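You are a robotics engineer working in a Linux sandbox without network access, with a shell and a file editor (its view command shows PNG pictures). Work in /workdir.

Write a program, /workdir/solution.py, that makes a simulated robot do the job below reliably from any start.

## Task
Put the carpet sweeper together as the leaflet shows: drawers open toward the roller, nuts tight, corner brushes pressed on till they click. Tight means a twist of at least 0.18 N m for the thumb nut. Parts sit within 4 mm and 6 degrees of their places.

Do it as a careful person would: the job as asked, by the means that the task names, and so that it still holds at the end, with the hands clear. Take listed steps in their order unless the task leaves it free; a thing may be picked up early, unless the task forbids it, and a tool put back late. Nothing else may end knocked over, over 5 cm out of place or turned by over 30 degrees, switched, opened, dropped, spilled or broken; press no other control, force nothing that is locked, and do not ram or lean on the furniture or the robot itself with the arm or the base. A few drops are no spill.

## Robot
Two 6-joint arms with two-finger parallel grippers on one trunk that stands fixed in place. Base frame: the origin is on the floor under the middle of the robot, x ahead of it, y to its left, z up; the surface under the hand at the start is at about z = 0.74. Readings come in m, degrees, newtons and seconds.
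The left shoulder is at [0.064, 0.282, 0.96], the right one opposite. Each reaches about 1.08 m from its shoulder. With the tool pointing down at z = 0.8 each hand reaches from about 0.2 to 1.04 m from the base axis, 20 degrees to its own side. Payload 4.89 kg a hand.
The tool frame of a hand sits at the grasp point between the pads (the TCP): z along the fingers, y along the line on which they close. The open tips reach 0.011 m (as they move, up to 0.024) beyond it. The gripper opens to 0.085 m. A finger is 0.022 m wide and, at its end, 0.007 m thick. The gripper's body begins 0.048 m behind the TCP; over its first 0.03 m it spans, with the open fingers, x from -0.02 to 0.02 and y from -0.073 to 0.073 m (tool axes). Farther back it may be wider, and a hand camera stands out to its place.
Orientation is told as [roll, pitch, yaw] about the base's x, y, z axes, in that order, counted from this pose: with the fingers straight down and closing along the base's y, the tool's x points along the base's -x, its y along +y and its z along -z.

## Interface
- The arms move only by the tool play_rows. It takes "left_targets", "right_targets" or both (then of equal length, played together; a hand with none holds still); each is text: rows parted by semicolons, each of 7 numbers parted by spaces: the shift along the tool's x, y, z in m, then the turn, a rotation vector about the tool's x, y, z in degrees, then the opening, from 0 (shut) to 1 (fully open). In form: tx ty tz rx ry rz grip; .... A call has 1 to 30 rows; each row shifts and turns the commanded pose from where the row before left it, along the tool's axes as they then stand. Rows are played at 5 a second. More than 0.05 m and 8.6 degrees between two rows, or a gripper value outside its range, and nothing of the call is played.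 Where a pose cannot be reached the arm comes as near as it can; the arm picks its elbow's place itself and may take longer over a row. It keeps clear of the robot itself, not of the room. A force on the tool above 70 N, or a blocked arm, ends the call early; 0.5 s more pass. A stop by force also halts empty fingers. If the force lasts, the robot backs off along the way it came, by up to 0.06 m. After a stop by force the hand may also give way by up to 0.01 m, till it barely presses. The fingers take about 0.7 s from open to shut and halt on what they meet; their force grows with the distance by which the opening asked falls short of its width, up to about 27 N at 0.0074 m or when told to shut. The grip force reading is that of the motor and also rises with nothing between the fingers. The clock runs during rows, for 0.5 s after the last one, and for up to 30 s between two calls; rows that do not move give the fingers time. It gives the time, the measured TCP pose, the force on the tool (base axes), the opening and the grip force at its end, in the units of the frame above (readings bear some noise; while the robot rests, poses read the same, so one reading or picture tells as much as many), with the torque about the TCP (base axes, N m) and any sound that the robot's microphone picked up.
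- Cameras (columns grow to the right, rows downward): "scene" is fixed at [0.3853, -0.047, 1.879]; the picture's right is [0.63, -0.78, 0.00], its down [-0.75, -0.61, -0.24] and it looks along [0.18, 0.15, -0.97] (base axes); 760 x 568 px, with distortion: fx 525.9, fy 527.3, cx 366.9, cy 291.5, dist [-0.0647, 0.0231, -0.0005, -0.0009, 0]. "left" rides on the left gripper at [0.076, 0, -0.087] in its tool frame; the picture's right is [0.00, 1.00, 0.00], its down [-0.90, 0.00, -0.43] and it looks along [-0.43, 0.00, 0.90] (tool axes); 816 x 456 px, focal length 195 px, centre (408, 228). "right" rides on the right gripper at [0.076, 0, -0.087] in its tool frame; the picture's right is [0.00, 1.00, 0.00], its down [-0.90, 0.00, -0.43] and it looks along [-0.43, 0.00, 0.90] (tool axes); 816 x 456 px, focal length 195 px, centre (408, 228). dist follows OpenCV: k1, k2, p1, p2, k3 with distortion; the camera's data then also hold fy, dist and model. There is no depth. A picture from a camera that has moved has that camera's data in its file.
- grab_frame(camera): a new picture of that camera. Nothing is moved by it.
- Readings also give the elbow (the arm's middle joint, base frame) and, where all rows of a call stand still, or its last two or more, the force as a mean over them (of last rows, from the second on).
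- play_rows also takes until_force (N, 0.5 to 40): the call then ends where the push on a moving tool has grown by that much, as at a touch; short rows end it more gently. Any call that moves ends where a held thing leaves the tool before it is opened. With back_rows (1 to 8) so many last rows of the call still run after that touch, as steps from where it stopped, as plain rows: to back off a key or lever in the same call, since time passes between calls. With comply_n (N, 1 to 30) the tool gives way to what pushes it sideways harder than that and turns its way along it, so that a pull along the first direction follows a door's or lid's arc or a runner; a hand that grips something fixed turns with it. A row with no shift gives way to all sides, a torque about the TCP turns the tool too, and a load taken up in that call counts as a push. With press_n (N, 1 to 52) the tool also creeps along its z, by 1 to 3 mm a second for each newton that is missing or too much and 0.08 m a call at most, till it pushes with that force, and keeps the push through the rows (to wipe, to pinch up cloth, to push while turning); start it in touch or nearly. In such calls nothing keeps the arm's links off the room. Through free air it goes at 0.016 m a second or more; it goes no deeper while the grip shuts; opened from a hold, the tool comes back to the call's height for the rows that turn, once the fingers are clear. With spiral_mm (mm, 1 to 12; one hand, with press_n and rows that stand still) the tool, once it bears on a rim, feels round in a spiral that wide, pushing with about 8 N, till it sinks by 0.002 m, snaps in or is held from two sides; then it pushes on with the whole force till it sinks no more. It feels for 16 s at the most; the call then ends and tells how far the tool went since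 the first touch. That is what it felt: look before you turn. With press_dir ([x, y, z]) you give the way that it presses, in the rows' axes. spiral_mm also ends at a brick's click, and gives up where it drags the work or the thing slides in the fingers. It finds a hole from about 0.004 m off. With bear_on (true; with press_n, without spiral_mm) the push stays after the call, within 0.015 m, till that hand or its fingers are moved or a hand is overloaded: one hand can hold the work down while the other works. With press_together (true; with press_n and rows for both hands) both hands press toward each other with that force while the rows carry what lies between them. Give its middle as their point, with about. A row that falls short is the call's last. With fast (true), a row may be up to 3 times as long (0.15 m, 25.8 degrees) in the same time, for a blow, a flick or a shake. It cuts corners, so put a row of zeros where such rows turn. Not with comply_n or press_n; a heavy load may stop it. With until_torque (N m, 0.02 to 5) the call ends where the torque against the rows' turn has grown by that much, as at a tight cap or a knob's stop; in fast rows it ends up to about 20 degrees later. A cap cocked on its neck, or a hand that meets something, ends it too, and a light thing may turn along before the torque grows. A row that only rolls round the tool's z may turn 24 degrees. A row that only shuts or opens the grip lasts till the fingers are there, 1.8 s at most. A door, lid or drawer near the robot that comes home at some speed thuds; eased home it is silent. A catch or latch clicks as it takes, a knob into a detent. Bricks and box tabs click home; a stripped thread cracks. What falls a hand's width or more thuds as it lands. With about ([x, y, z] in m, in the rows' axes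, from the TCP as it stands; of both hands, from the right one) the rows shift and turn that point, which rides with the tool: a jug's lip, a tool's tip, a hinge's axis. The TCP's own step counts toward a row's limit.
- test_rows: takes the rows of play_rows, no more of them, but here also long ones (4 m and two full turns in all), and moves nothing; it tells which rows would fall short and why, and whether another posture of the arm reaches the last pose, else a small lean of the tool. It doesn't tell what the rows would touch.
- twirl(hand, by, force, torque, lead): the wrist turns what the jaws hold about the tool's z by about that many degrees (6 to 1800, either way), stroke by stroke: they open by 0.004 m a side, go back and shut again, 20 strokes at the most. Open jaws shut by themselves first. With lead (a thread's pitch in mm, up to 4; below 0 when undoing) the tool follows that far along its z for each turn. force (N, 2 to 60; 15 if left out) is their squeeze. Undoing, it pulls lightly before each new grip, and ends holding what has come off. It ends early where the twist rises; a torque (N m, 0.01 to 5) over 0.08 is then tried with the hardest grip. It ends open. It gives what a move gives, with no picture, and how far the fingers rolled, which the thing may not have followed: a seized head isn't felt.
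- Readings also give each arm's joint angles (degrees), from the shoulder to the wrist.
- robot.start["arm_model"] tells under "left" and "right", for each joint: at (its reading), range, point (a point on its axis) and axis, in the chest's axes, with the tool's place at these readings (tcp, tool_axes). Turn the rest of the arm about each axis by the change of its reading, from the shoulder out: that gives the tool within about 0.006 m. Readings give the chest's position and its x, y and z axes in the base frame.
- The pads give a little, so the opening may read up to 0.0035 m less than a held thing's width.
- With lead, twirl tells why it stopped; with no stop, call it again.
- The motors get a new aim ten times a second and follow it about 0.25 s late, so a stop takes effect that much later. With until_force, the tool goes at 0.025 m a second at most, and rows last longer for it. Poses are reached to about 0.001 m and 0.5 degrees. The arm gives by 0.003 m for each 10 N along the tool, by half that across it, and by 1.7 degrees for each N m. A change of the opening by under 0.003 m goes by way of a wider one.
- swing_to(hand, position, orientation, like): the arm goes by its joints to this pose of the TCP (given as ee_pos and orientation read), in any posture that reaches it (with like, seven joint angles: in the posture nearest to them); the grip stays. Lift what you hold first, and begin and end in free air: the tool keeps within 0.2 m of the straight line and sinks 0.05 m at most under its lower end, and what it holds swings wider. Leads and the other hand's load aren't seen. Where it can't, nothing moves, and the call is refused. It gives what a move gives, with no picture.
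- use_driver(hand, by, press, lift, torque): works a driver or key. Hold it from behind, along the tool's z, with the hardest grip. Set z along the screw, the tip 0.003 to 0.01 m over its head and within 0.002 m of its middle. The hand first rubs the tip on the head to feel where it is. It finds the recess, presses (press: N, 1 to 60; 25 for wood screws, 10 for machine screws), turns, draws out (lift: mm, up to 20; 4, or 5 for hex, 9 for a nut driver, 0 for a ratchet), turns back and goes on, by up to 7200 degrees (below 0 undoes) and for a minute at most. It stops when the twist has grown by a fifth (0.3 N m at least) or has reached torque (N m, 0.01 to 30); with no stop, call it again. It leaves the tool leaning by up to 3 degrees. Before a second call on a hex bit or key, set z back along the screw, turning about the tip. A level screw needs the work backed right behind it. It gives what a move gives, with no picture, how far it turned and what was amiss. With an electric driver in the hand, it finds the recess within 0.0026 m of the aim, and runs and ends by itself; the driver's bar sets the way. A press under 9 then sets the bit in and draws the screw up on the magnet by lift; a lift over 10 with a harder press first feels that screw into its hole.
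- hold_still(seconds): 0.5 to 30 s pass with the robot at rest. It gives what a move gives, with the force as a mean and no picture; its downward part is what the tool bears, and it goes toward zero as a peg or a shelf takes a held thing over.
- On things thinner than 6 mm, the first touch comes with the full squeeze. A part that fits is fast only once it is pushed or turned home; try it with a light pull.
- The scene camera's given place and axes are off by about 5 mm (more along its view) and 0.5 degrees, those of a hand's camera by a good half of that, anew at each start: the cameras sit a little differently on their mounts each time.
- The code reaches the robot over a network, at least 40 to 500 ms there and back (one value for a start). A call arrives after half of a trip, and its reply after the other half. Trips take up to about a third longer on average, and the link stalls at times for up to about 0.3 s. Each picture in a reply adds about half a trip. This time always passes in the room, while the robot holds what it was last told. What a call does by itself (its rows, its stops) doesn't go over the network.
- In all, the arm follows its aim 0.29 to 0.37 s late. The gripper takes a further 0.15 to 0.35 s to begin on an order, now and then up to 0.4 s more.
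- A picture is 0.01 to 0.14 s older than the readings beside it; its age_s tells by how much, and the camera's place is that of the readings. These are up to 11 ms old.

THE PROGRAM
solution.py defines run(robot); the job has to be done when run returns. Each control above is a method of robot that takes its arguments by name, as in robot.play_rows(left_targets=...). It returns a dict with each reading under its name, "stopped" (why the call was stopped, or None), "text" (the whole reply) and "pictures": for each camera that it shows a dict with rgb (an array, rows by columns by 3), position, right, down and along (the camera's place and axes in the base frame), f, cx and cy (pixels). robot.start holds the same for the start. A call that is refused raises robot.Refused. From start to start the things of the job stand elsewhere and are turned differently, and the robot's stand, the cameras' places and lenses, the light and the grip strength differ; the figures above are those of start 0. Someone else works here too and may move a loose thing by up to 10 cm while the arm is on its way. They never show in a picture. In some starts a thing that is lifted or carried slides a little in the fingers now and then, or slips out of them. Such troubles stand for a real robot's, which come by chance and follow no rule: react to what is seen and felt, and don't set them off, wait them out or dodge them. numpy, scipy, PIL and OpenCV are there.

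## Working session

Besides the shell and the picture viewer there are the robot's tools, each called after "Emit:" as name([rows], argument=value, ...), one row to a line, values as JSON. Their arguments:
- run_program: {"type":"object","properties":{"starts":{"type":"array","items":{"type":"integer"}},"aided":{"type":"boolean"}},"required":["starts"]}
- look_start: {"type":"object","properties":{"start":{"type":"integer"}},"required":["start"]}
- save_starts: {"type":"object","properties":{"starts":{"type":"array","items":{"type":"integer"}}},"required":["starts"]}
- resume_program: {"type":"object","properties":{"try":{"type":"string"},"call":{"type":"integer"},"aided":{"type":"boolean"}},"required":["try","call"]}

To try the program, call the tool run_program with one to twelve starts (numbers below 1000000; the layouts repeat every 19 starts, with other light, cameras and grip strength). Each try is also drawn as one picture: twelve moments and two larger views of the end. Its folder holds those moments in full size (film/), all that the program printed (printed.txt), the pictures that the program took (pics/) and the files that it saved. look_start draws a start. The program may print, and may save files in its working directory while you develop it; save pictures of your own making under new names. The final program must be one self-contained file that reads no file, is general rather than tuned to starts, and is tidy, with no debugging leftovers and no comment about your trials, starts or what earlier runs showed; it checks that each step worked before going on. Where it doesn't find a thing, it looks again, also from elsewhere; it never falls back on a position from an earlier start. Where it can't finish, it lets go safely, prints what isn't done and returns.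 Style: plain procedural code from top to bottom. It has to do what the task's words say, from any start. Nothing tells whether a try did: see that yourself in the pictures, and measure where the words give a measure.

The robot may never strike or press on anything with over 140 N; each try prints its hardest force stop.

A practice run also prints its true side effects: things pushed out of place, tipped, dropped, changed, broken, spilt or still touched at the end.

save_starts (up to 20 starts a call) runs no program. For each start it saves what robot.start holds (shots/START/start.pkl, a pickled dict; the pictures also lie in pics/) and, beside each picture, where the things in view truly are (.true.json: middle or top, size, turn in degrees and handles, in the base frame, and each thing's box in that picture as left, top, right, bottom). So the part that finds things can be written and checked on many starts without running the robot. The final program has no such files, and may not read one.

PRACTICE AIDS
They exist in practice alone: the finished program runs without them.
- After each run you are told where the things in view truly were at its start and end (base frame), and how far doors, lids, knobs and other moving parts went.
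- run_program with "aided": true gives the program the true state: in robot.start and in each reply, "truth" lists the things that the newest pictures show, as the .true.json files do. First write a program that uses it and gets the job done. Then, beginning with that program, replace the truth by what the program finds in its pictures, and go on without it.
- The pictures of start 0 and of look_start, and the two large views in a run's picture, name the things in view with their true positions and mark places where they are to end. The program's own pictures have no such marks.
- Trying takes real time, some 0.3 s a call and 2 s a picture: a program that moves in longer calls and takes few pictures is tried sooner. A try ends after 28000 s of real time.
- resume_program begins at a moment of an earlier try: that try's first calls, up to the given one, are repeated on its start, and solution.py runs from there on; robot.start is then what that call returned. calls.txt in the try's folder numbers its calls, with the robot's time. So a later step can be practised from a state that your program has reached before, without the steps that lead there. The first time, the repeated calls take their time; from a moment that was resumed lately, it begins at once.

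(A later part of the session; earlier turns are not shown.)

```bash
cd /workdir && ls && ls src dev runs && wc -l src/* && cat dev/build.py && cat dev/exp4.py
```

```text
dev
pics
runs
shots
solution.py
src
start0
v
dev:
bias.py
bias2.py
build.py
cal0.pkl
collect.py
drops.py
exp2.py
exp3.py
exp4.py
explib.py
g_shell.pkl
g_shell2.pkl
g_shell3.pkl
inhand.py
m_parts.py
m_shell.py
m_shell2.py
m_shell3.py
main.py
main_old.py
meas.py
mont.py
off.py
ortho.py
plans.py
seated.py
shim.py
src_018
strays.py
strays2.py
summ.py
t.py
t2.py
tr.py
truth.py

runs:
002_start0
003_start0
004_start0
005_start0
006_start0
007_start0
008_start0
009_start0
010_start0
011_start1
011_start10
011_start4
011_start9
012_start0
012_start1
013_start0
013_start1
013_start13
013_start5
014_start0
014_start5
015_start0
015_start10
015_start13
015_start18
015_start2
015_start3
015_start4
015_start5
015_start7
015_start9
016_start11
016_start12
016_start13
016_start2
016_start5
016_start6
016_start8
016_start9
017_start1
017_start10
017_start14
017_start15
017_start16
017_start17
017_start2
017_start7
018_start0
018_start1
018_start11
018_start12
018_start13
018_start2
018_start3
018_start4
018_start5
018_start6
018_start8
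018_start9

src:
10_base.py
20_vision.py
30_motion.py
40_look.py
50_task.py
   88 src/10_base.py
  434 src/20_vision.py
  138 src/30_motion.py
  179 src/40_look.py
  431 src/50_task.py
 1270 total
import sys,glob
mode=sys.argv[1] if len(sys.argv)>1 else 'dev'
src=''.join(open(f).read() for f in sorted(glob.glob('src/*.py')))
clean=''.join(l for l in src.splitlines(True) if not l.rstrip().endswith('#D'))
open('solution.py','w').write(clean if mode=='final' else src+''.join(open(f).read() for f in sys.argv[2:]+['dev/shim.py']))
open('dev/main.py','w').write(clean)


# ======== experiment: forced drops
_rng = None
_play = play
DROP_CHANCE = dict(drawer=.5, roller=.7, wheel=.5, plate=.5, nut=.6, brush=.6)
_drops = {}
def play(arm, rows, **options):
    hold = arm["hold"]
    if hold and not hold["dropped"] and "fuse" not in hold:
        k = hold["kind"]
        go = _rng.random() < DROP_CHANCE.get(k, 0) and _drops.get(k, 0) < (2 if k in ("wheel", "nut", "brush") else 1) and job["lost_at"] is None
        hold["fuse"] = int(_rng.integers(2, 22)) if go else None
    if hold and not hold["dropped"] and hold["fuse"] is not None and "press_n" not in options:
        moving = len(rows) - 1
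        descending = "until_force" in options and rows[0][2] > 0
        if descending or ("until_force" not in options and hold["fuse"] <= moving):
            n = 0 if descending else hold["fuse"] - 1
            rows = (list(rows) + [np.zeros(6)] * 6)[:n + 5] if not descending else [np.zeros(6)] * 4
            grips = [arm["opening"]] * n + [hold["width"] + 10] * 5
            text = "; ".join(" ".join(f"{v:.6f}" for v in [*row, g / FULL_OPENING]) for row, g in list(zip(rows, grips))[-30:])
            job["reply"] = job["robot"].play_rows(**{arm["name"] + "_targets": text})
            _drops[hold["kind"]] = _drops.get(hold["kind"], 0) + 1
            hold["dropped"] = True
            reply = _play(arm, [np.zeros(6)] * 2)
            note("FORCED", hold["kind"], numbers(within(job["shell"], read_pose(arm)))[:4])
            return {**reply, "stopped": "the held thing left the tool"}
        if "until_force" not in options:
            hold["fuse"] -= moving
    return _play(arm, rows, **options)

def tighten(arm, seat): pass
_is_seated = is_seated
def is_seated(arm, kind, slot): return _is_seated(arm, kind, slot) or kind == "nut"
_fit_all = fit_all
def fit_all(kind):
    global _rng
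    if _rng is None: _rng = np.random.default_rng(int(job["shell"][0, 3] * 1000))
    try: _fit_all(kind)
    except Trouble as t:
        print(f"GAVE UP {kind}: {t}")
        clear_hands()
```

```bash
cd /workdir && cat src/10_base.py src/20_vision.py
```

```text
"""Puts the carpet sweeper together: drawers, roller, wheels, plates, thumb nuts, corner brushes.

Lengths are in mm and angles in degrees; heights count from the table. A pose is a 4 x 4 matrix.
A hand's frame has z up along the fingers, y along the line on which they close, and the camera
on its -x side. Every part's frame is laid so that the fingers close along its y.
"""
import cv2
import numpy as np
from scipy.spatial.transform import Rotation

TABLE = np.array([0, 0, 740.0])
FULL_OPENING = 85.0
REACH = 806
WRIST_RANGE = 160
CLEAR_HEIGHT = 125
LOOKOUT_HEIGHT = 285

job = {}


class Trouble(Exception):
    """Something that keeps a step from going on."""


class DeadEnd(Trouble):
    """A trouble that another try won't mend."""


# ---------------------------------------------------------------- poses

def pose(x=0.0, y=0.0, z=0.0, yaw=0.0, pitch=0.0, roll=0.0):
    result = np.eye(4)
    result[:3, :3] = Rotation.from_euler("xyz", [roll, pitch, yaw], degrees=True).as_matrix()
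    result[:3, 3] = x, y, z
    return result


def numbers(frame):
    """x, y, z, yaw, pitch and roll of a pose."""
    roll, pitch, yaw = Rotation.from_matrix(frame[:3, :3]).as_euler("xyz", degrees=True)
    return np.array([*frame[:3, 3], yaw, pitch, roll])


def nudge(change):
    """The pose made of a shift and a rotation vector."""
    result = np.eye(4)
    result[:3, :3] = Rotation.from_rotvec(change[3:6], degrees=True).as_matrix()
    result[:3, 3] = change[:3]
    return result


def change_between(first, second):
    """The shift and rotation vector from one pose to another, along the first one's axes."""
    step = within(first, second)
    return np.r_[step[:3, 3], Rotation.from_matrix(step[:3, :3]).as_rotvec(degrees=True)]


def within(outer, frame):
    """A pose told in another pose's frame."""
    return np.linalg.inv(outer) @ frame


def place(frame, points):
    return np.asarray(points, float) @ frame[:3, :3].T + frame[:3, 3]


def raised(frame, rise):
    return pose(z=rise) @ frame


def at_height(frame, z):
    return raised(frame, z - frame[2, 3])


def apart(first, second):
    """The level distance between two poses."""
    return float(np.linalg.norm(first[:2, 3] - second[:2, 3]))


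def lean_of(frame):
    return float(np.degrees(np.arccos(np.clip(frame[2, 2], -1, 1))))


def wrapped(angle):
    return (angle + 180) % 360 - 180


CAMERA_MOUNT = pose(-76.3, 0, 86.7, 90, 0, 180 - 25.445)


# ---------------------------------------------------------------- the things

def box(xs, ys, zs):
    return np.array([(x, y, z) for x in xs for y in ys for z in zs], float)


def disc(radius, heights, x=0.0, y=0.0):
    turn = np.radians(np.arange(0, 360, 10))
    return np.array([(x + radius * np.cos(a), y + radius * np.sin(a), z) for z in heights for a in turn])


def both(value):
    return -value, value


def leaning(grasp, pivot, leans):
    """A grasp leant about a line that lies the given length below the tool point, with the fingertips kept as high."""
    return [raised(grasp @ pose(z=-pivot, pitch=lean) @ pose(z=pivot), 11 * abs(np.sin(np.radians(lean)))) for lean in leans]


RIM = 38.8
RED, YELLOW, BLUE = [(1.6, -3.2, 1.6, 0)], [(0, 2, -2, 0)], [(-1.6, 0, 1.6, 0)]
WHITE, SHADED_WHITE = [(0.8, 0.8, 0.8, -2.4)], [(0.4, 1, 1, -1.5)]
DARK_GREY, GREY_ON_RED = [(-3.8, 0, 2.6, 1.2), (6, 0, -7.2, 1.6)], [(-1.4, 2.2, 2.2, -0.1), (0, 0, -4, 3)]
HALF_TURNS = [pose(), pose(yaw=180)]
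ANY_TURNS = [pose(yaw=yaw) for yaw in range(0, 360, 15)]
LEANS = 0, -12, 12, -22, 22
TYRE = np.vstack([disc(26.6, both(6)), disc(24.8, both(7.9))])[:, [0, 2, 1]]
DRAWER_TOP = box(both(82.75), both(26.85), [34.9])
BRISTLES = disc(22, (15.5, 20))


def look(colour, solids, holes=(), lowest=-99, edge=0, repeat=180, rests=(0,)):
    """How a thing looks.

    colour   weights on red, green and blue under all of which it stands out from the table
    solids   convex bodies that make up its outline, trusted only above the height "lowest"; holes likewise
    edge     height of its clearest edges; repeat: the turn after which it looks the same
    rests    heights at which its frame may lie
    """
    return dict(colour=np.float32(colour), solids=solids, holes=list(holes),
                lowest=lowest, edge=edge, repeat=repeat, rests=rests)


LOOKS = {
    "shell": look(RED, [box(both(133.65), both(93.65), (0, RIM))] + [disc(18.75, (0, RIM), x, -112) for x in both(115)],
                  lowest=RIM - 0.1, edge=RIM, repeat=360),
    "drawer": look(WHITE, [DRAWER_TOP], edge=35),
    "shaded drawer": look(SHADED_WHITE, [DRAWER_TOP], edge=35),
    "tilted drawer": look(SHADED_WHITE, [np.vstack([DRAWER_TOP, DRAWER_TOP * [1, 1, 0]])], edge=25),
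    "roller": look(YELLOW, [np.vstack([box(both(71.5), both(26.6), both(2)), box(both(71.5), both(15.5), [22.5])]),
                            disc(3, both(97))[:, [2, 0, 1]]], lowest=-9, edge=3, rests=(24,)),
    "wheel": look(DARK_GREY, [TYRE], edge=4, rests=(33.6, 26.6)),
    "seated wheel": look(GREY_ON_RED, [TYRE], lowest=5, edge=8),
    "lying wheel": look(DARK_GREY, [TYRE], [disc(19, [8])[:, [0, 2, 1]]]),
    "plate": look(BLUE, [box(both(93.75), both(28.85), (0, 7))],
                  [box((31.4 * side, 88.5 * side), both(11.65), [7]) for side in both(1)] + [disc(3.8, [7])],
                  lowest=6.9, edge=7, rests=(10, 0)),
    "nut": look(YELLOW, [disc(12.2, [13])], [disc(3.2, [13])], edge=11, repeat=0),
    "tilted nut": look(YELLOW, [disc(12.4, (0, 12.6))], edge=6, repeat=0),
    "brush": look(YELLOW, [BRISTLES], [disc(9.8, (15.5, 18.2))], edge=19, repeat=0),
    "tilted brush": look(YELLOW, [BRISTLES], edge=18, repeat=0),
    "upturned brush": look(YELLOW, [BRISTLES], [disc(9.8, (0, 16))], edge=18, repeat=0),
}

# The looks of a part that has fallen, each with its pose over what it rests on.
LIES = {
    "drawer": [("drawer", pose()), ("tilted drawer", pose()), ("tilted drawer", pose(z=12, roll=28))],
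    "roller": [("roller", pose(z=24))],
    "wheel": [("wheel", pose(z=26.6)), ("lying wheel", pose(z=17, roll=68))],
    "plate": [("plate", pose())],
    "nut": [("nut", pose()), ("tilted nut", pose(-6.3, 0, 12.6, pitch=90))],
    "brush": [("brush", pose()), ("tilted brush", pose(-14, 0, 7.8, pitch=51)), ("upturned brush", pose(z=22, pitch=180))],
}
IN_HAND = {"drawer": "shaded drawer"}
IN_SHELL = {"drawer": "shaded drawer", "wheel": "seated wheel"}

# How each part is handled, in the order of the leaflet:
#   slots    its places in the shell's frame (x along the roller, y toward the handle)
#   entry    how far above its slot it is still clear of the shell
#   chamfer  the heights above its slot between which it rests on a slope; below them it is in
#   bulk     the room that it takes
#   grasps   hand poses in its frame, the first being liked best
#   turns    the turns that make no difference to it; last_turns, if only these do for setting it down
#   width    the opening at which it is held, between those for taking it and for letting it go
#   squeeze  the opening asked for, if the grip has to be soft
PARTS = {
    "drawer": dict(slots=[pose(0, 61.7, 3.5), pose(0, -61.7, 3.5, 180)], entry=40, chamfer=(2, 2),
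                   bulk=box(both(83), both(27), (0, 35)), turns=[pose()], take=30, width=8.1, leave=22,
                   grasps=[grasp @ half for grasp in leaning(pose(z=61), 24, LEANS) for half in HALF_TURNS]),
    "roller": dict(slots=[pose(0, 0, 33.5)], entry=15, chamfer=(2, 6),
                   bulk=box(both(97), both(27), both(24)), turns=HALF_TURNS, take=46, width=31.6, leave=42,
                   grasps=[pose(x, 0, 29.5) for x in (0, 25, -25)]),
    "wheel": dict(slots=[pose(x, y, 33.6, 90) for x in both(107) for y in both(60)], entry=15, chamfer=(2, 6),
                  bulk=box(both(27), both(9), both(27)), take=32, width=16, leave=26, grasps=[pose(z=35.5)],
                  turns=[half @ pose(pitch=lean) for half in HALF_TURNS for lean in LEANS]),
    "plate": dict(slots=[pose(x, 0, RIM, 90) for x in both(107)], entry=27, chamfer=(2, 2),
                  bulk=box(both(94), both(29), (0, 7)), turns=HALF_TURNS, take=74, width=58, leave=66,
                  grasps=[pose(x, 0, 20.3) for x in (44, -44)]),
    "nut": dict(slots=[pose(x, 0, RIM + 7) for x in both(107)], entry=18, chamfer=(7.5, 11.5),
                bulk=disc(13, (0, 13)), turns=ANY_TURNS, take=44, width=24.6, leave=37, grasps=[pose(z=25.5)]),
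    "brush": dict(slots=[pose(x, -112, RIM, 90) for x in both(115)], entry=16, chamfer=(3, 8.8),
                  bulk=disc(23, (0, 22)), turns=ANY_TURNS, last_turns=HALF_TURNS,
                  take=64, width=45, squeeze=41.5, leave=54, grasps=leaning(pose(z=31), 12, LEANS[:3])),
}

# How parts that have fallen are handled: they are set on the table so that they come to lie as they should.
# A wheel doesn't stay upright there, so it is stood in a slot of the shell when it can be.
TIPPED = [pose(), pose(roll=15), pose(roll=-15)]
SPINS = [pose(pitch=angle) for angle in range(0, 360, 15)]
ACROSS_WHEEL = dict(PARTS["wheel"], take=74, leave=66, turns=SPINS)
HANDLING = {
    **PARTS,
    "fallen drawer": dict(PARTS["drawer"], last_turns=HALF_TURNS, grasps=[
        pose(z=37) @ tip @ pose(z=-37) @ grasp for tip in TIPPED for grasp in PARTS["drawer"]["grasps"]]),
    "fallen roller": dict(PARTS["roller"], grasps=leaning(pose(z=29.5), 14, LEANS)),
    "lying wheel": dict(ACROSS_WHEEL, last_turns=HALF_TURNS, grasps=[
        pose(roll=-lean) @ pose(z=13, yaw=yaw) for lean in (30, 45) for yaw in both(90)]),
    "fallen wheel": dict(ACROSS_WHEEL, last_turns=[half @ pose(z=-7, roll=60) for half in HALF_TURNS], grasps=[
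        pose(roll=-lean) @ pose(z=13, yaw=yaw) for lean in (60, 90, 30) for yaw in both(90)]),
    "fallen plate": dict(PARTS["plate"], grasps=[
        pose(x) @ tip @ grasp for x in (44, -44, 0) for tip in TIPPED for grasp in leaning(pose(z=20), 18, LEANS[:3])]),
    "fallen nut": dict(PARTS["nut"], grasps=[pose(z=6.3, pitch=lean) @ pose(z=19) for lean in (0, 30, -30, 60, -60)],
                       turns=[turn @ side for turn in ANY_TURNS for side in (pose(), pose(z=12.6, pitch=180))],
                       last_turns=[half @ pose(z=6, pitch=lean) for half in HALF_TURNS for lean in (0, 30, -30)]),
    "fallen brush": dict(PARTS["brush"], leave=60, squeeze=0, grasps=leaning(pose(z=31), 12, (0, 25, -25)) + [
        pose(z=6, pitch=lean) @ pose(z=23) for lean in both(135)], last_turns=[
        half @ turn for half in HALF_TURNS for turn in (pose(), pose(z=21, pitch=85), pose(z=21, pitch=-85))]),
}


def gripper_solids(opening):
    """The gripper as convex solids in the hand's frame, a little larger than it is."""
    gap, tip = opening / 2 - 0.8, -tip_reach(opening) - 1
    solids = [np.vstack([box(both(17), both(24), [51]), box(both(36), both(40), [75])])]
    links = [((12, gap, gap + 10, tip), (12, gap, gap + 18, tip + 40)),
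             ((13, gap + 8, gap + 32, tip + 42), (15, 30, 73, 82)),
             ((21, gap - 1, gap + 16, tip + 38), (21, 4, 24, 75))]
    for side in both(1):
        for link in links:
            solids.append(np.vstack([box(both(x), (side * inner, side * outer), [z]) for x, inner, outer, z in link]))
    return solids


# ---------------------------------------------------------------- pictures

def hand_of(picture):
    """The hand's pose when the picture was taken, freed of the offset between camera data and readings."""
    return pose(*(-picture["arm"]["bias"] - TABLE)) @ picture["hand"]


def camera_of(picture):
    return hand_of(picture) @ picture["arm"]["mount"]


def project(picture, points):
    """Pixels of points, and the points in the camera's axes."""
    seen = place(np.linalg.inv(camera_of(picture)), points)
    return picture["f"] * seen[..., :2] / np.maximum(seen[..., 2:], 1) + picture["centre"], seen


def sample(image, pixels):
    pixels = np.clip(pixels, -9999, 9999).astype(np.float32)
    return cv2.remap(image, pixels[..., 0], pixels[..., 1], cv2.INTER_LINEAR)


def masked(picture, solids):
    """The picture with what the solids hide marked as not free."""
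    free = picture["free"].copy()
    for solid in solids:
        pixels, seen = project(picture, solid)
        if seen[:, 2].min() > 5:
            cv2.fillConvexPoly(free, cv2.convexHull(np.round(pixels).astype(np.int32)), 0)
    return {**picture, "free": free}


def grab(arm):
    """A new picture of the hand's camera, scaled so that the table reads 1 in every colour."""
    shot = job["robot"].grab_frame(camera=arm["name"])["pictures"][arm["name"]]
    camera = pose(*1000 * np.array(shot["position"]))
    camera[:3, :3] = Rotation.from_matrix(np.c_[shot["right"], shot["down"], shot["along"]]).as_matrix()
    image = shot["rgb"].astype(np.float32)
    picture = {"arm": arm, "hand": camera @ np.linalg.inv(CAMERA_MOUNT), "f": shot["f"],
               "centre": np.array([shot["cx"], shot["cy"]]) - 0.5,
               "free": np.pad(np.ones(np.subtract(image.shape[:2], 2), np.float32), 1)}
    arm["pictures"] += 1
    arm["bias"] += np.clip((hand_of(picture) - read_pose(arm))[:3, 3], -2, 2) / min(arm["pictures"], 12)
    picture = masked(picture, [place(hand_of(picture), solid) for solid in gripper_solids(read_opening(arm))])
    colours = image[::3, ::3][picture["free"][::3, ::3] > 0]
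    greyish = (colours.min(1) > 0.55 * colours.max(1)) & (colours.max(1) > 0.6 * np.median(colours.max(1)))
    picture["image"] = image / (np.median(colours[greyish] if greyish.any() else colours, axis=0) + 1e-3)
    job["pictures"] = job["pictures"][-2:] + [picture]
    return picture


def standing_out(image, kind):
    """How much more each pixel has of the thing's colour than the table has."""
    colour = LOOKS[kind]["colour"]
    return (image @ colour[:, :3].T + colour[:, 3]).min(-1)


# ---------------------------------------------------------------- fitting outlines

def outline(picture, solids, covers, frame, lowest):
    """Points on the uncovered outline of joined convex solids as the camera sees it, and outward pixel normals."""
    eye = camera_of(picture)[:3, 3]

    def flat(own):
        points = place(frame, own)
        return 100 * (points[:, :2] - eye[:2]) / np.maximum(eye[2] - points[:, 2:], 1)

    hulls = [solid[cv2.convexHull(np.float32(flat(solid)), returnPoints=False)[:, 0]] for solid in solids + covers]
    points, tangents = [np.zeros((0, 3))], [np.zeros((0, 3))]
    for hull in hulls[:len(solids)]:
        sides = np.roll(hull, -1, 0) - hull
        counts = np.maximum(1, np.round(np.linalg.norm(sides, axis=1) / 3)).astype(int)
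        which = np.repeat(np.arange(len(hull)), counts)
        share = np.concatenate([(np.arange(count) + 0.5) / count for count in counts])
        own = hull[which] + share[:, None] * sides[which]
        keep = own[:, 2] >= lowest
        for other in hulls:
            if other is not hull:
                corners = flat(other)
                ways = np.roll(corners, -1, 0) - corners
                inward = ways[:, ::-1] * [-1, 1] / (np.linalg.norm(ways, axis=1, keepdims=True) + 1e-9)
                keep &= ((flat(own)[:, None] - corners) * inward).sum(2).min(1) < -1
        points.append(place(frame, own[keep]))
        tangents.append(sides[which][keep] @ frame[:3, :3].T)
    points, tangents = np.vstack(points), np.vstack(tangents)
    along = project(picture, points + 0.01 * tangents)[0] - project(picture, points)[0]
    return points, along[:, ::-1] * [-1, 1] / (np.linalg.norm(along, axis=1, keepdims=True) + 1e-12)


def edges(picture, kind, frame, span):
    """Looks for the edge within span pixels of each visible point of the thing's outline.

    Gives rows of: the point (3), the pixels that it moves outward per mm of shift (3),
    the edge's offset in pixels, its strength, and how much the colour inside it stands out.
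    """
    looks = LOOKS[kind]
    covers = [place(slot, PARTS[name]["bulk"]) for name, slot in job["fitted"] if kind == "shell"]
    outer, inner = (outline(picture, looks[key], covers, frame, looks["lowest"]) for key in ("solids", "holes"))
    points, normals = np.vstack([outer[0], inner[0]]), np.vstack([outer[1], -inner[1]])
    if not len(points):
        return np.zeros((0, 9))
    pixels, seen = project(picture, points)
    steps = np.arange(-span - 1.5, span + 1.51, 0.5)
    line = pixels[:, None] + steps[:, None] * normals[:, None]
    beside = normals[:, None, ::-1] * [-1, 1]
    profile = standing_out(sum(sample(picture["image"], line + shift * beside) for shift in (-0.8, 0, 0.8)) / 3, kind)
    free = sample(picture["free"], line) > 0.99
    fall = (profile[:, :-4] - profile[:, 4:]) * free[:, 2:-2]
    before, here, after = fall[:, :-2], fall[:, 1:-1], fall[:, 2:]
    peaks = np.where((here >= before) & (here > after) & (profile[:, :-6] > 0.12), here, 0)
    best = np.arange(len(points)), (peaks * np.exp(-0.5 * (steps[3:-3] / span) ** 2)).argmax(1)
    bend = np.minimum(before[best] - 2 * here[best] + after[best], -1e-6)
    offset = steps[3:-3][best[1]] + np.clip(0.25 * (before[best] - after[best]) / bend, -0.5, 0.5)
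    pull = np.c_[normals, -(normals * seen[:, :2]).sum(1) / seen[:, 2]] * picture["f"] / seen[:, 2:]
    rows = np.c_[points, pull @ camera_of(picture)[:3, :3].T, offset, peaks[best], profile[best]]
    return rows[free[:, abs(steps) <= 2].all(1) & (seen[:, 2] > 20)]


def leverage(found, frame):
    """How the outline points move outward as the frame shifts along, and turns about, its own axes."""
    axes, pull = frame[:3, :3], found[:, 3:6]
    return np.c_[pull @ axes, np.radians(np.cross(found[:, :3] - frame[:3, 3], pull) @ axes)]


def agreement(pictures, kind, frame):
    """The share of the visible outline at which the pictures show an edge of the thing's colour."""
    found = np.vstack([edges(picture, kind, frame, 2) for picture in pictures])
    good = (abs(found[:, 6]) < 1.3) & (found[:, 7] > 0.1) & (found[:, 8] > 0.15)
    return float(good.sum() / max(len(found), 20))


def fit(pictures, kind, frame, leeway, spans=(5, 5, 3, 3, 2, 1.5, 1.5), mount_leeway=None):
    """Moves a thing's frame, within its leeway, till its outline lies on the pictures' edges.

    With mount_leeway the place of the camera on its hand is corrected too.
    """
    arm, first_frame = pictures[0]["arm"], frame
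    first_mount = arm["mount"]
    leeway = np.maximum(np.r_[leeway, np.zeros(6) if mount_leeway is None else mount_leeway], 1e-4)
    change = np.zeros(12)
    for span in spans:
        stiffness, force = np.diag(leeway ** -2.0), -change / leeway ** 2
        for picture in pictures:
            found = edges(picture, kind, frame, span)
            slopes = np.c_[leverage(found, frame), -leverage(found, camera_of(picture))]
            weighted = slopes.T * np.clip(found[:, 7] / 0.12 - 0.5, 0, 1) / (1 + (3 * found[:, 6] / span) ** 2)
            stiffness, force = stiffness + weighted @ slopes, force + weighted @ found[:, 6]
        change += np.linalg.solve(stiffness, force)
        frame = first_frame @ nudge(change[:6])
        if mount_leeway is not None:
            arm["mount"] = first_mount @ nudge(change[6:])
    return frame


def fit_level(pictures, kind, frame):
    """Fits a thing that lies level at a known height."""
    return fit(pictures, kind, frame, [6, 6, 0, 0, 0, 4 if LOOKS[kind]["repeat"] else 0])


# ---------------------------------------------------------------- searching the table

CELL = 3.0


def table_grid(centre, radius, z):
    """Points CELL apart, at one height, on the part of the working area that lies near the centre."""
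    xs = np.arange(max(200, centre[0] - radius), min(1150, centre[0] + radius), CELL)
    ys = np.arange(max(-720, centre[1] - radius), min(720, centre[1] + radius), CELL)
    return np.dstack([*np.meshgrid(xs, ys), np.full((len(ys), len(xs)), z)])


def seen_from_above(picture, grid):
    """The picture laid out on a grid, and how well it shows each cell, from 0 to 1."""
    pixels, seen = project(picture, grid)
    steepness = (camera_of(picture)[2, 3] - grid[..., 2]) / np.linalg.norm(seen, axis=2)
    free = cv2.erode(np.float32((sample(picture["free"], pixels) > 0.99) & (seen[..., 2] > 20)), np.ones((5, 5)))
    return sample(picture["image"], pixels), np.float32(free * np.clip(2.5 * (steepness - 0.55), 0, 1) ** 2)


def slopes_of(values):
    smooth = cv2.GaussianBlur(np.float32(values), (0, 0), 0.9)
    return np.stack([cv2.Sobel(smooth, -1, 1, 0, scale=0.125), cv2.Sobel(smooth, -1, 0, 1, scale=0.125)])


def footprint(kind, frame, size):
    """The thing seen from above on a square of 2 size + 1 cells."""
    fine = np.zeros((4 * (2 * size + 1),) * 2, np.uint8)
    for key, shade in ("solids", 255), ("holes", 0):
        for solid in LOOKS[kind][key]:
            corners = 4 * (place(frame, solid)[:, :2] / CELL + size) + 1.5
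            cv2.fillConvexPoly(fine, cv2.convexHull(np.round(corners).astype(np.int32)), shade)
    return cv2.resize(fine, None, fx=0.25, fy=0.25, interpolation=cv2.INTER_AREA) / np.float32(255)


def likely_places(pictures, kind, centre, radius, count, lie=None):
    """The poses near the centre at which the view best matches the footprint of the thing, at rest or lying as given."""
    looks = LOOKS[kind]
    lie = pose(z=looks["rests"][0]) if lie is None else lie
    size = int(np.linalg.norm(place(lie, np.vstack(looks["solids"]))[:, :2], axis=1).max() / CELL) + 4
    grid = table_grid(centre, radius + size * CELL, place(lie, [0, 0, looks["edge"]])[2])
    field, total = np.zeros((3, *grid.shape[:2]), np.float32), np.zeros(grid.shape[:2], np.float32)
    for picture in pictures:
        image, weight = seen_from_above(picture, grid)
        shade = np.maximum(standing_out(image, kind), -0.1)
        slopes = slopes_of(shade)
        field += weight * np.stack([*slopes / np.sqrt((slopes ** 2).sum(0) + 0.06 ** 2), np.clip(shade / 0.4, 0, 1)])
        total += weight
    field /= np.maximum(total, 0.3)
    yaws = np.arange(0, 360, 8) if 0 < lean_of(lie) < 180 else np.arange(0, max(looks["repeat"], 1), 4)
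    scores = []
    for yaw in yaws:
        shape = footprint(kind, pose(yaw=yaw) @ lie, size)
        rims = slopes_of(shape)
        patterns = *rims / np.linalg.norm(rims, axis=0).sum(), shape / shape.sum()
        across, along, filled = (cv2.filter2D(layer, -1, pattern, borderType=cv2.BORDER_CONSTANT)
                                 for layer, pattern in zip(field, patterns))
        scores.append((across + along) * np.sqrt(np.maximum(filled, 0)))
    best, turn = np.max(scores, 0), np.argmax(scores, 0)
    best[np.linalg.norm(grid[..., :2] - centre[:2], axis=2) > radius] = 0
    places = []
    while len(places) < count and best.max() > 0.15:
        cell = np.unravel_index(best.argmax(), best.shape)
        places.append(pose(*grid[cell][:2], 0, yaws[turn[cell]]) @ lie)
        best[np.linalg.norm(grid - grid[cell], axis=2) < 22] = 0
    return places


def distinct(findings):
    """The findings (agreement, kind, pose) that don't lie on a better one, the best first."""
    kept = []
    for share, kind, frame in sorted(findings, key=lambda finding: -finding[0]):
        if all(apart(frame, other) > 1.6 * np.vstack(LOOKS[kind]["solids"])[:, 1].max() + 10 for _, _, other in kept):
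            kept.append((share, kind, frame))
    return kept


def find(pictures, kind, centre, radius, count):
    """The things of a kind that the pictures show near the centre, the best seen first."""
    found = []
    for rough in likely_places(pictures, kind, centre, radius, count):
        views = [picture for picture in pictures if len(edges(picture, kind, rough, 2)) >= 20]
        views = sorted(views, key=lambda picture: apart(camera_of(picture), rough))[:2]
        if len(views) < min(2, len(pictures)):
            continue
        rests = LOOKS[kind]["rests"]
        height = fit(views, kind, rough, [6, 6, 10, 0, 0, 4])[2, 3] if len(rests) > 1 else 0
        frame = fit_level(views, kind, at_height(rough, min(rests, key=lambda rest: abs(rest - height - 1.3))))
        trace("height", kind, height, agreement(views, kind, frame)) if len(rests) > 1 and len(pictures) < 3 and agreement(views, kind, frame) > 0.5 else 0  #D
        shares = [agreement([view], kind, frame) for view in views]
        if max(shares) > 0.66 and min(shares) > 0.4:
            found.append((np.mean(shares), kind, frame))
    return [frame for _, _, frame in distinct(found)]


def is_possible(name, frame):
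    """Whether a thing can lie like this: above the table, and not inside a part that is fitted."""
    points = place(frame, np.vstack(LOOKS[name]["solids"]))
    if min(points[:, 2].min(), frame[2, 3]) < -4:
        return False
    for kind, slot in job["fitted"]:
        middle = place(np.linalg.inv(job["shell"] @ slot), points.mean(0))
        if np.all((middle > PARTS[kind]["bulk"].min(0) - 3) & (middle < PARTS[kind]["bulk"].max(0) + 3)):
            return False
    return True


def find_fallen(pictures, kind, centre, radius):
    """Findings of a part near the centre that may lie tilted, toppled, or on top of other things."""
    found = []
    for name, lie in LIES[kind]:
        for rise in 0, 20, RIM + 5:
            for rough in likely_places(pictures, name, centre, radius, 4, raised(lie, rise)):
                leeway = [10, 10, 10, 15, 0 if kind == "wheel" else 15, 15]
                frame = fit(pictures, name, rough, leeway, (9, 7, 5, 4, 3, 3, 2, 2, 1.5, 1.5))
                if is_possible(name, frame):
                    found.append((agreement(pictures, name, frame), name, frame))
    return found


def clutter(pictures, grid):
    """1 at the cells of a grid that aren't seen to be bare table."""
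    marks, total = np.zeros(grid.shape[:2]), np.zeros(grid.shape[:2])
    for picture in pictures:
        image, weight = seen_from_above(picture, grid)
        grey = image.mean(2)
        odd = (np.ptp(image, axis=2) > 0.2 * grey) | (grey < 0.45) | (np.linalg.norm(slopes_of(grey), axis=0) > 0.045)
        marks, total = marks + weight * odd, total + weight
    return np.uint8((marks > 0.4 * total) | (total < 0.1))
```

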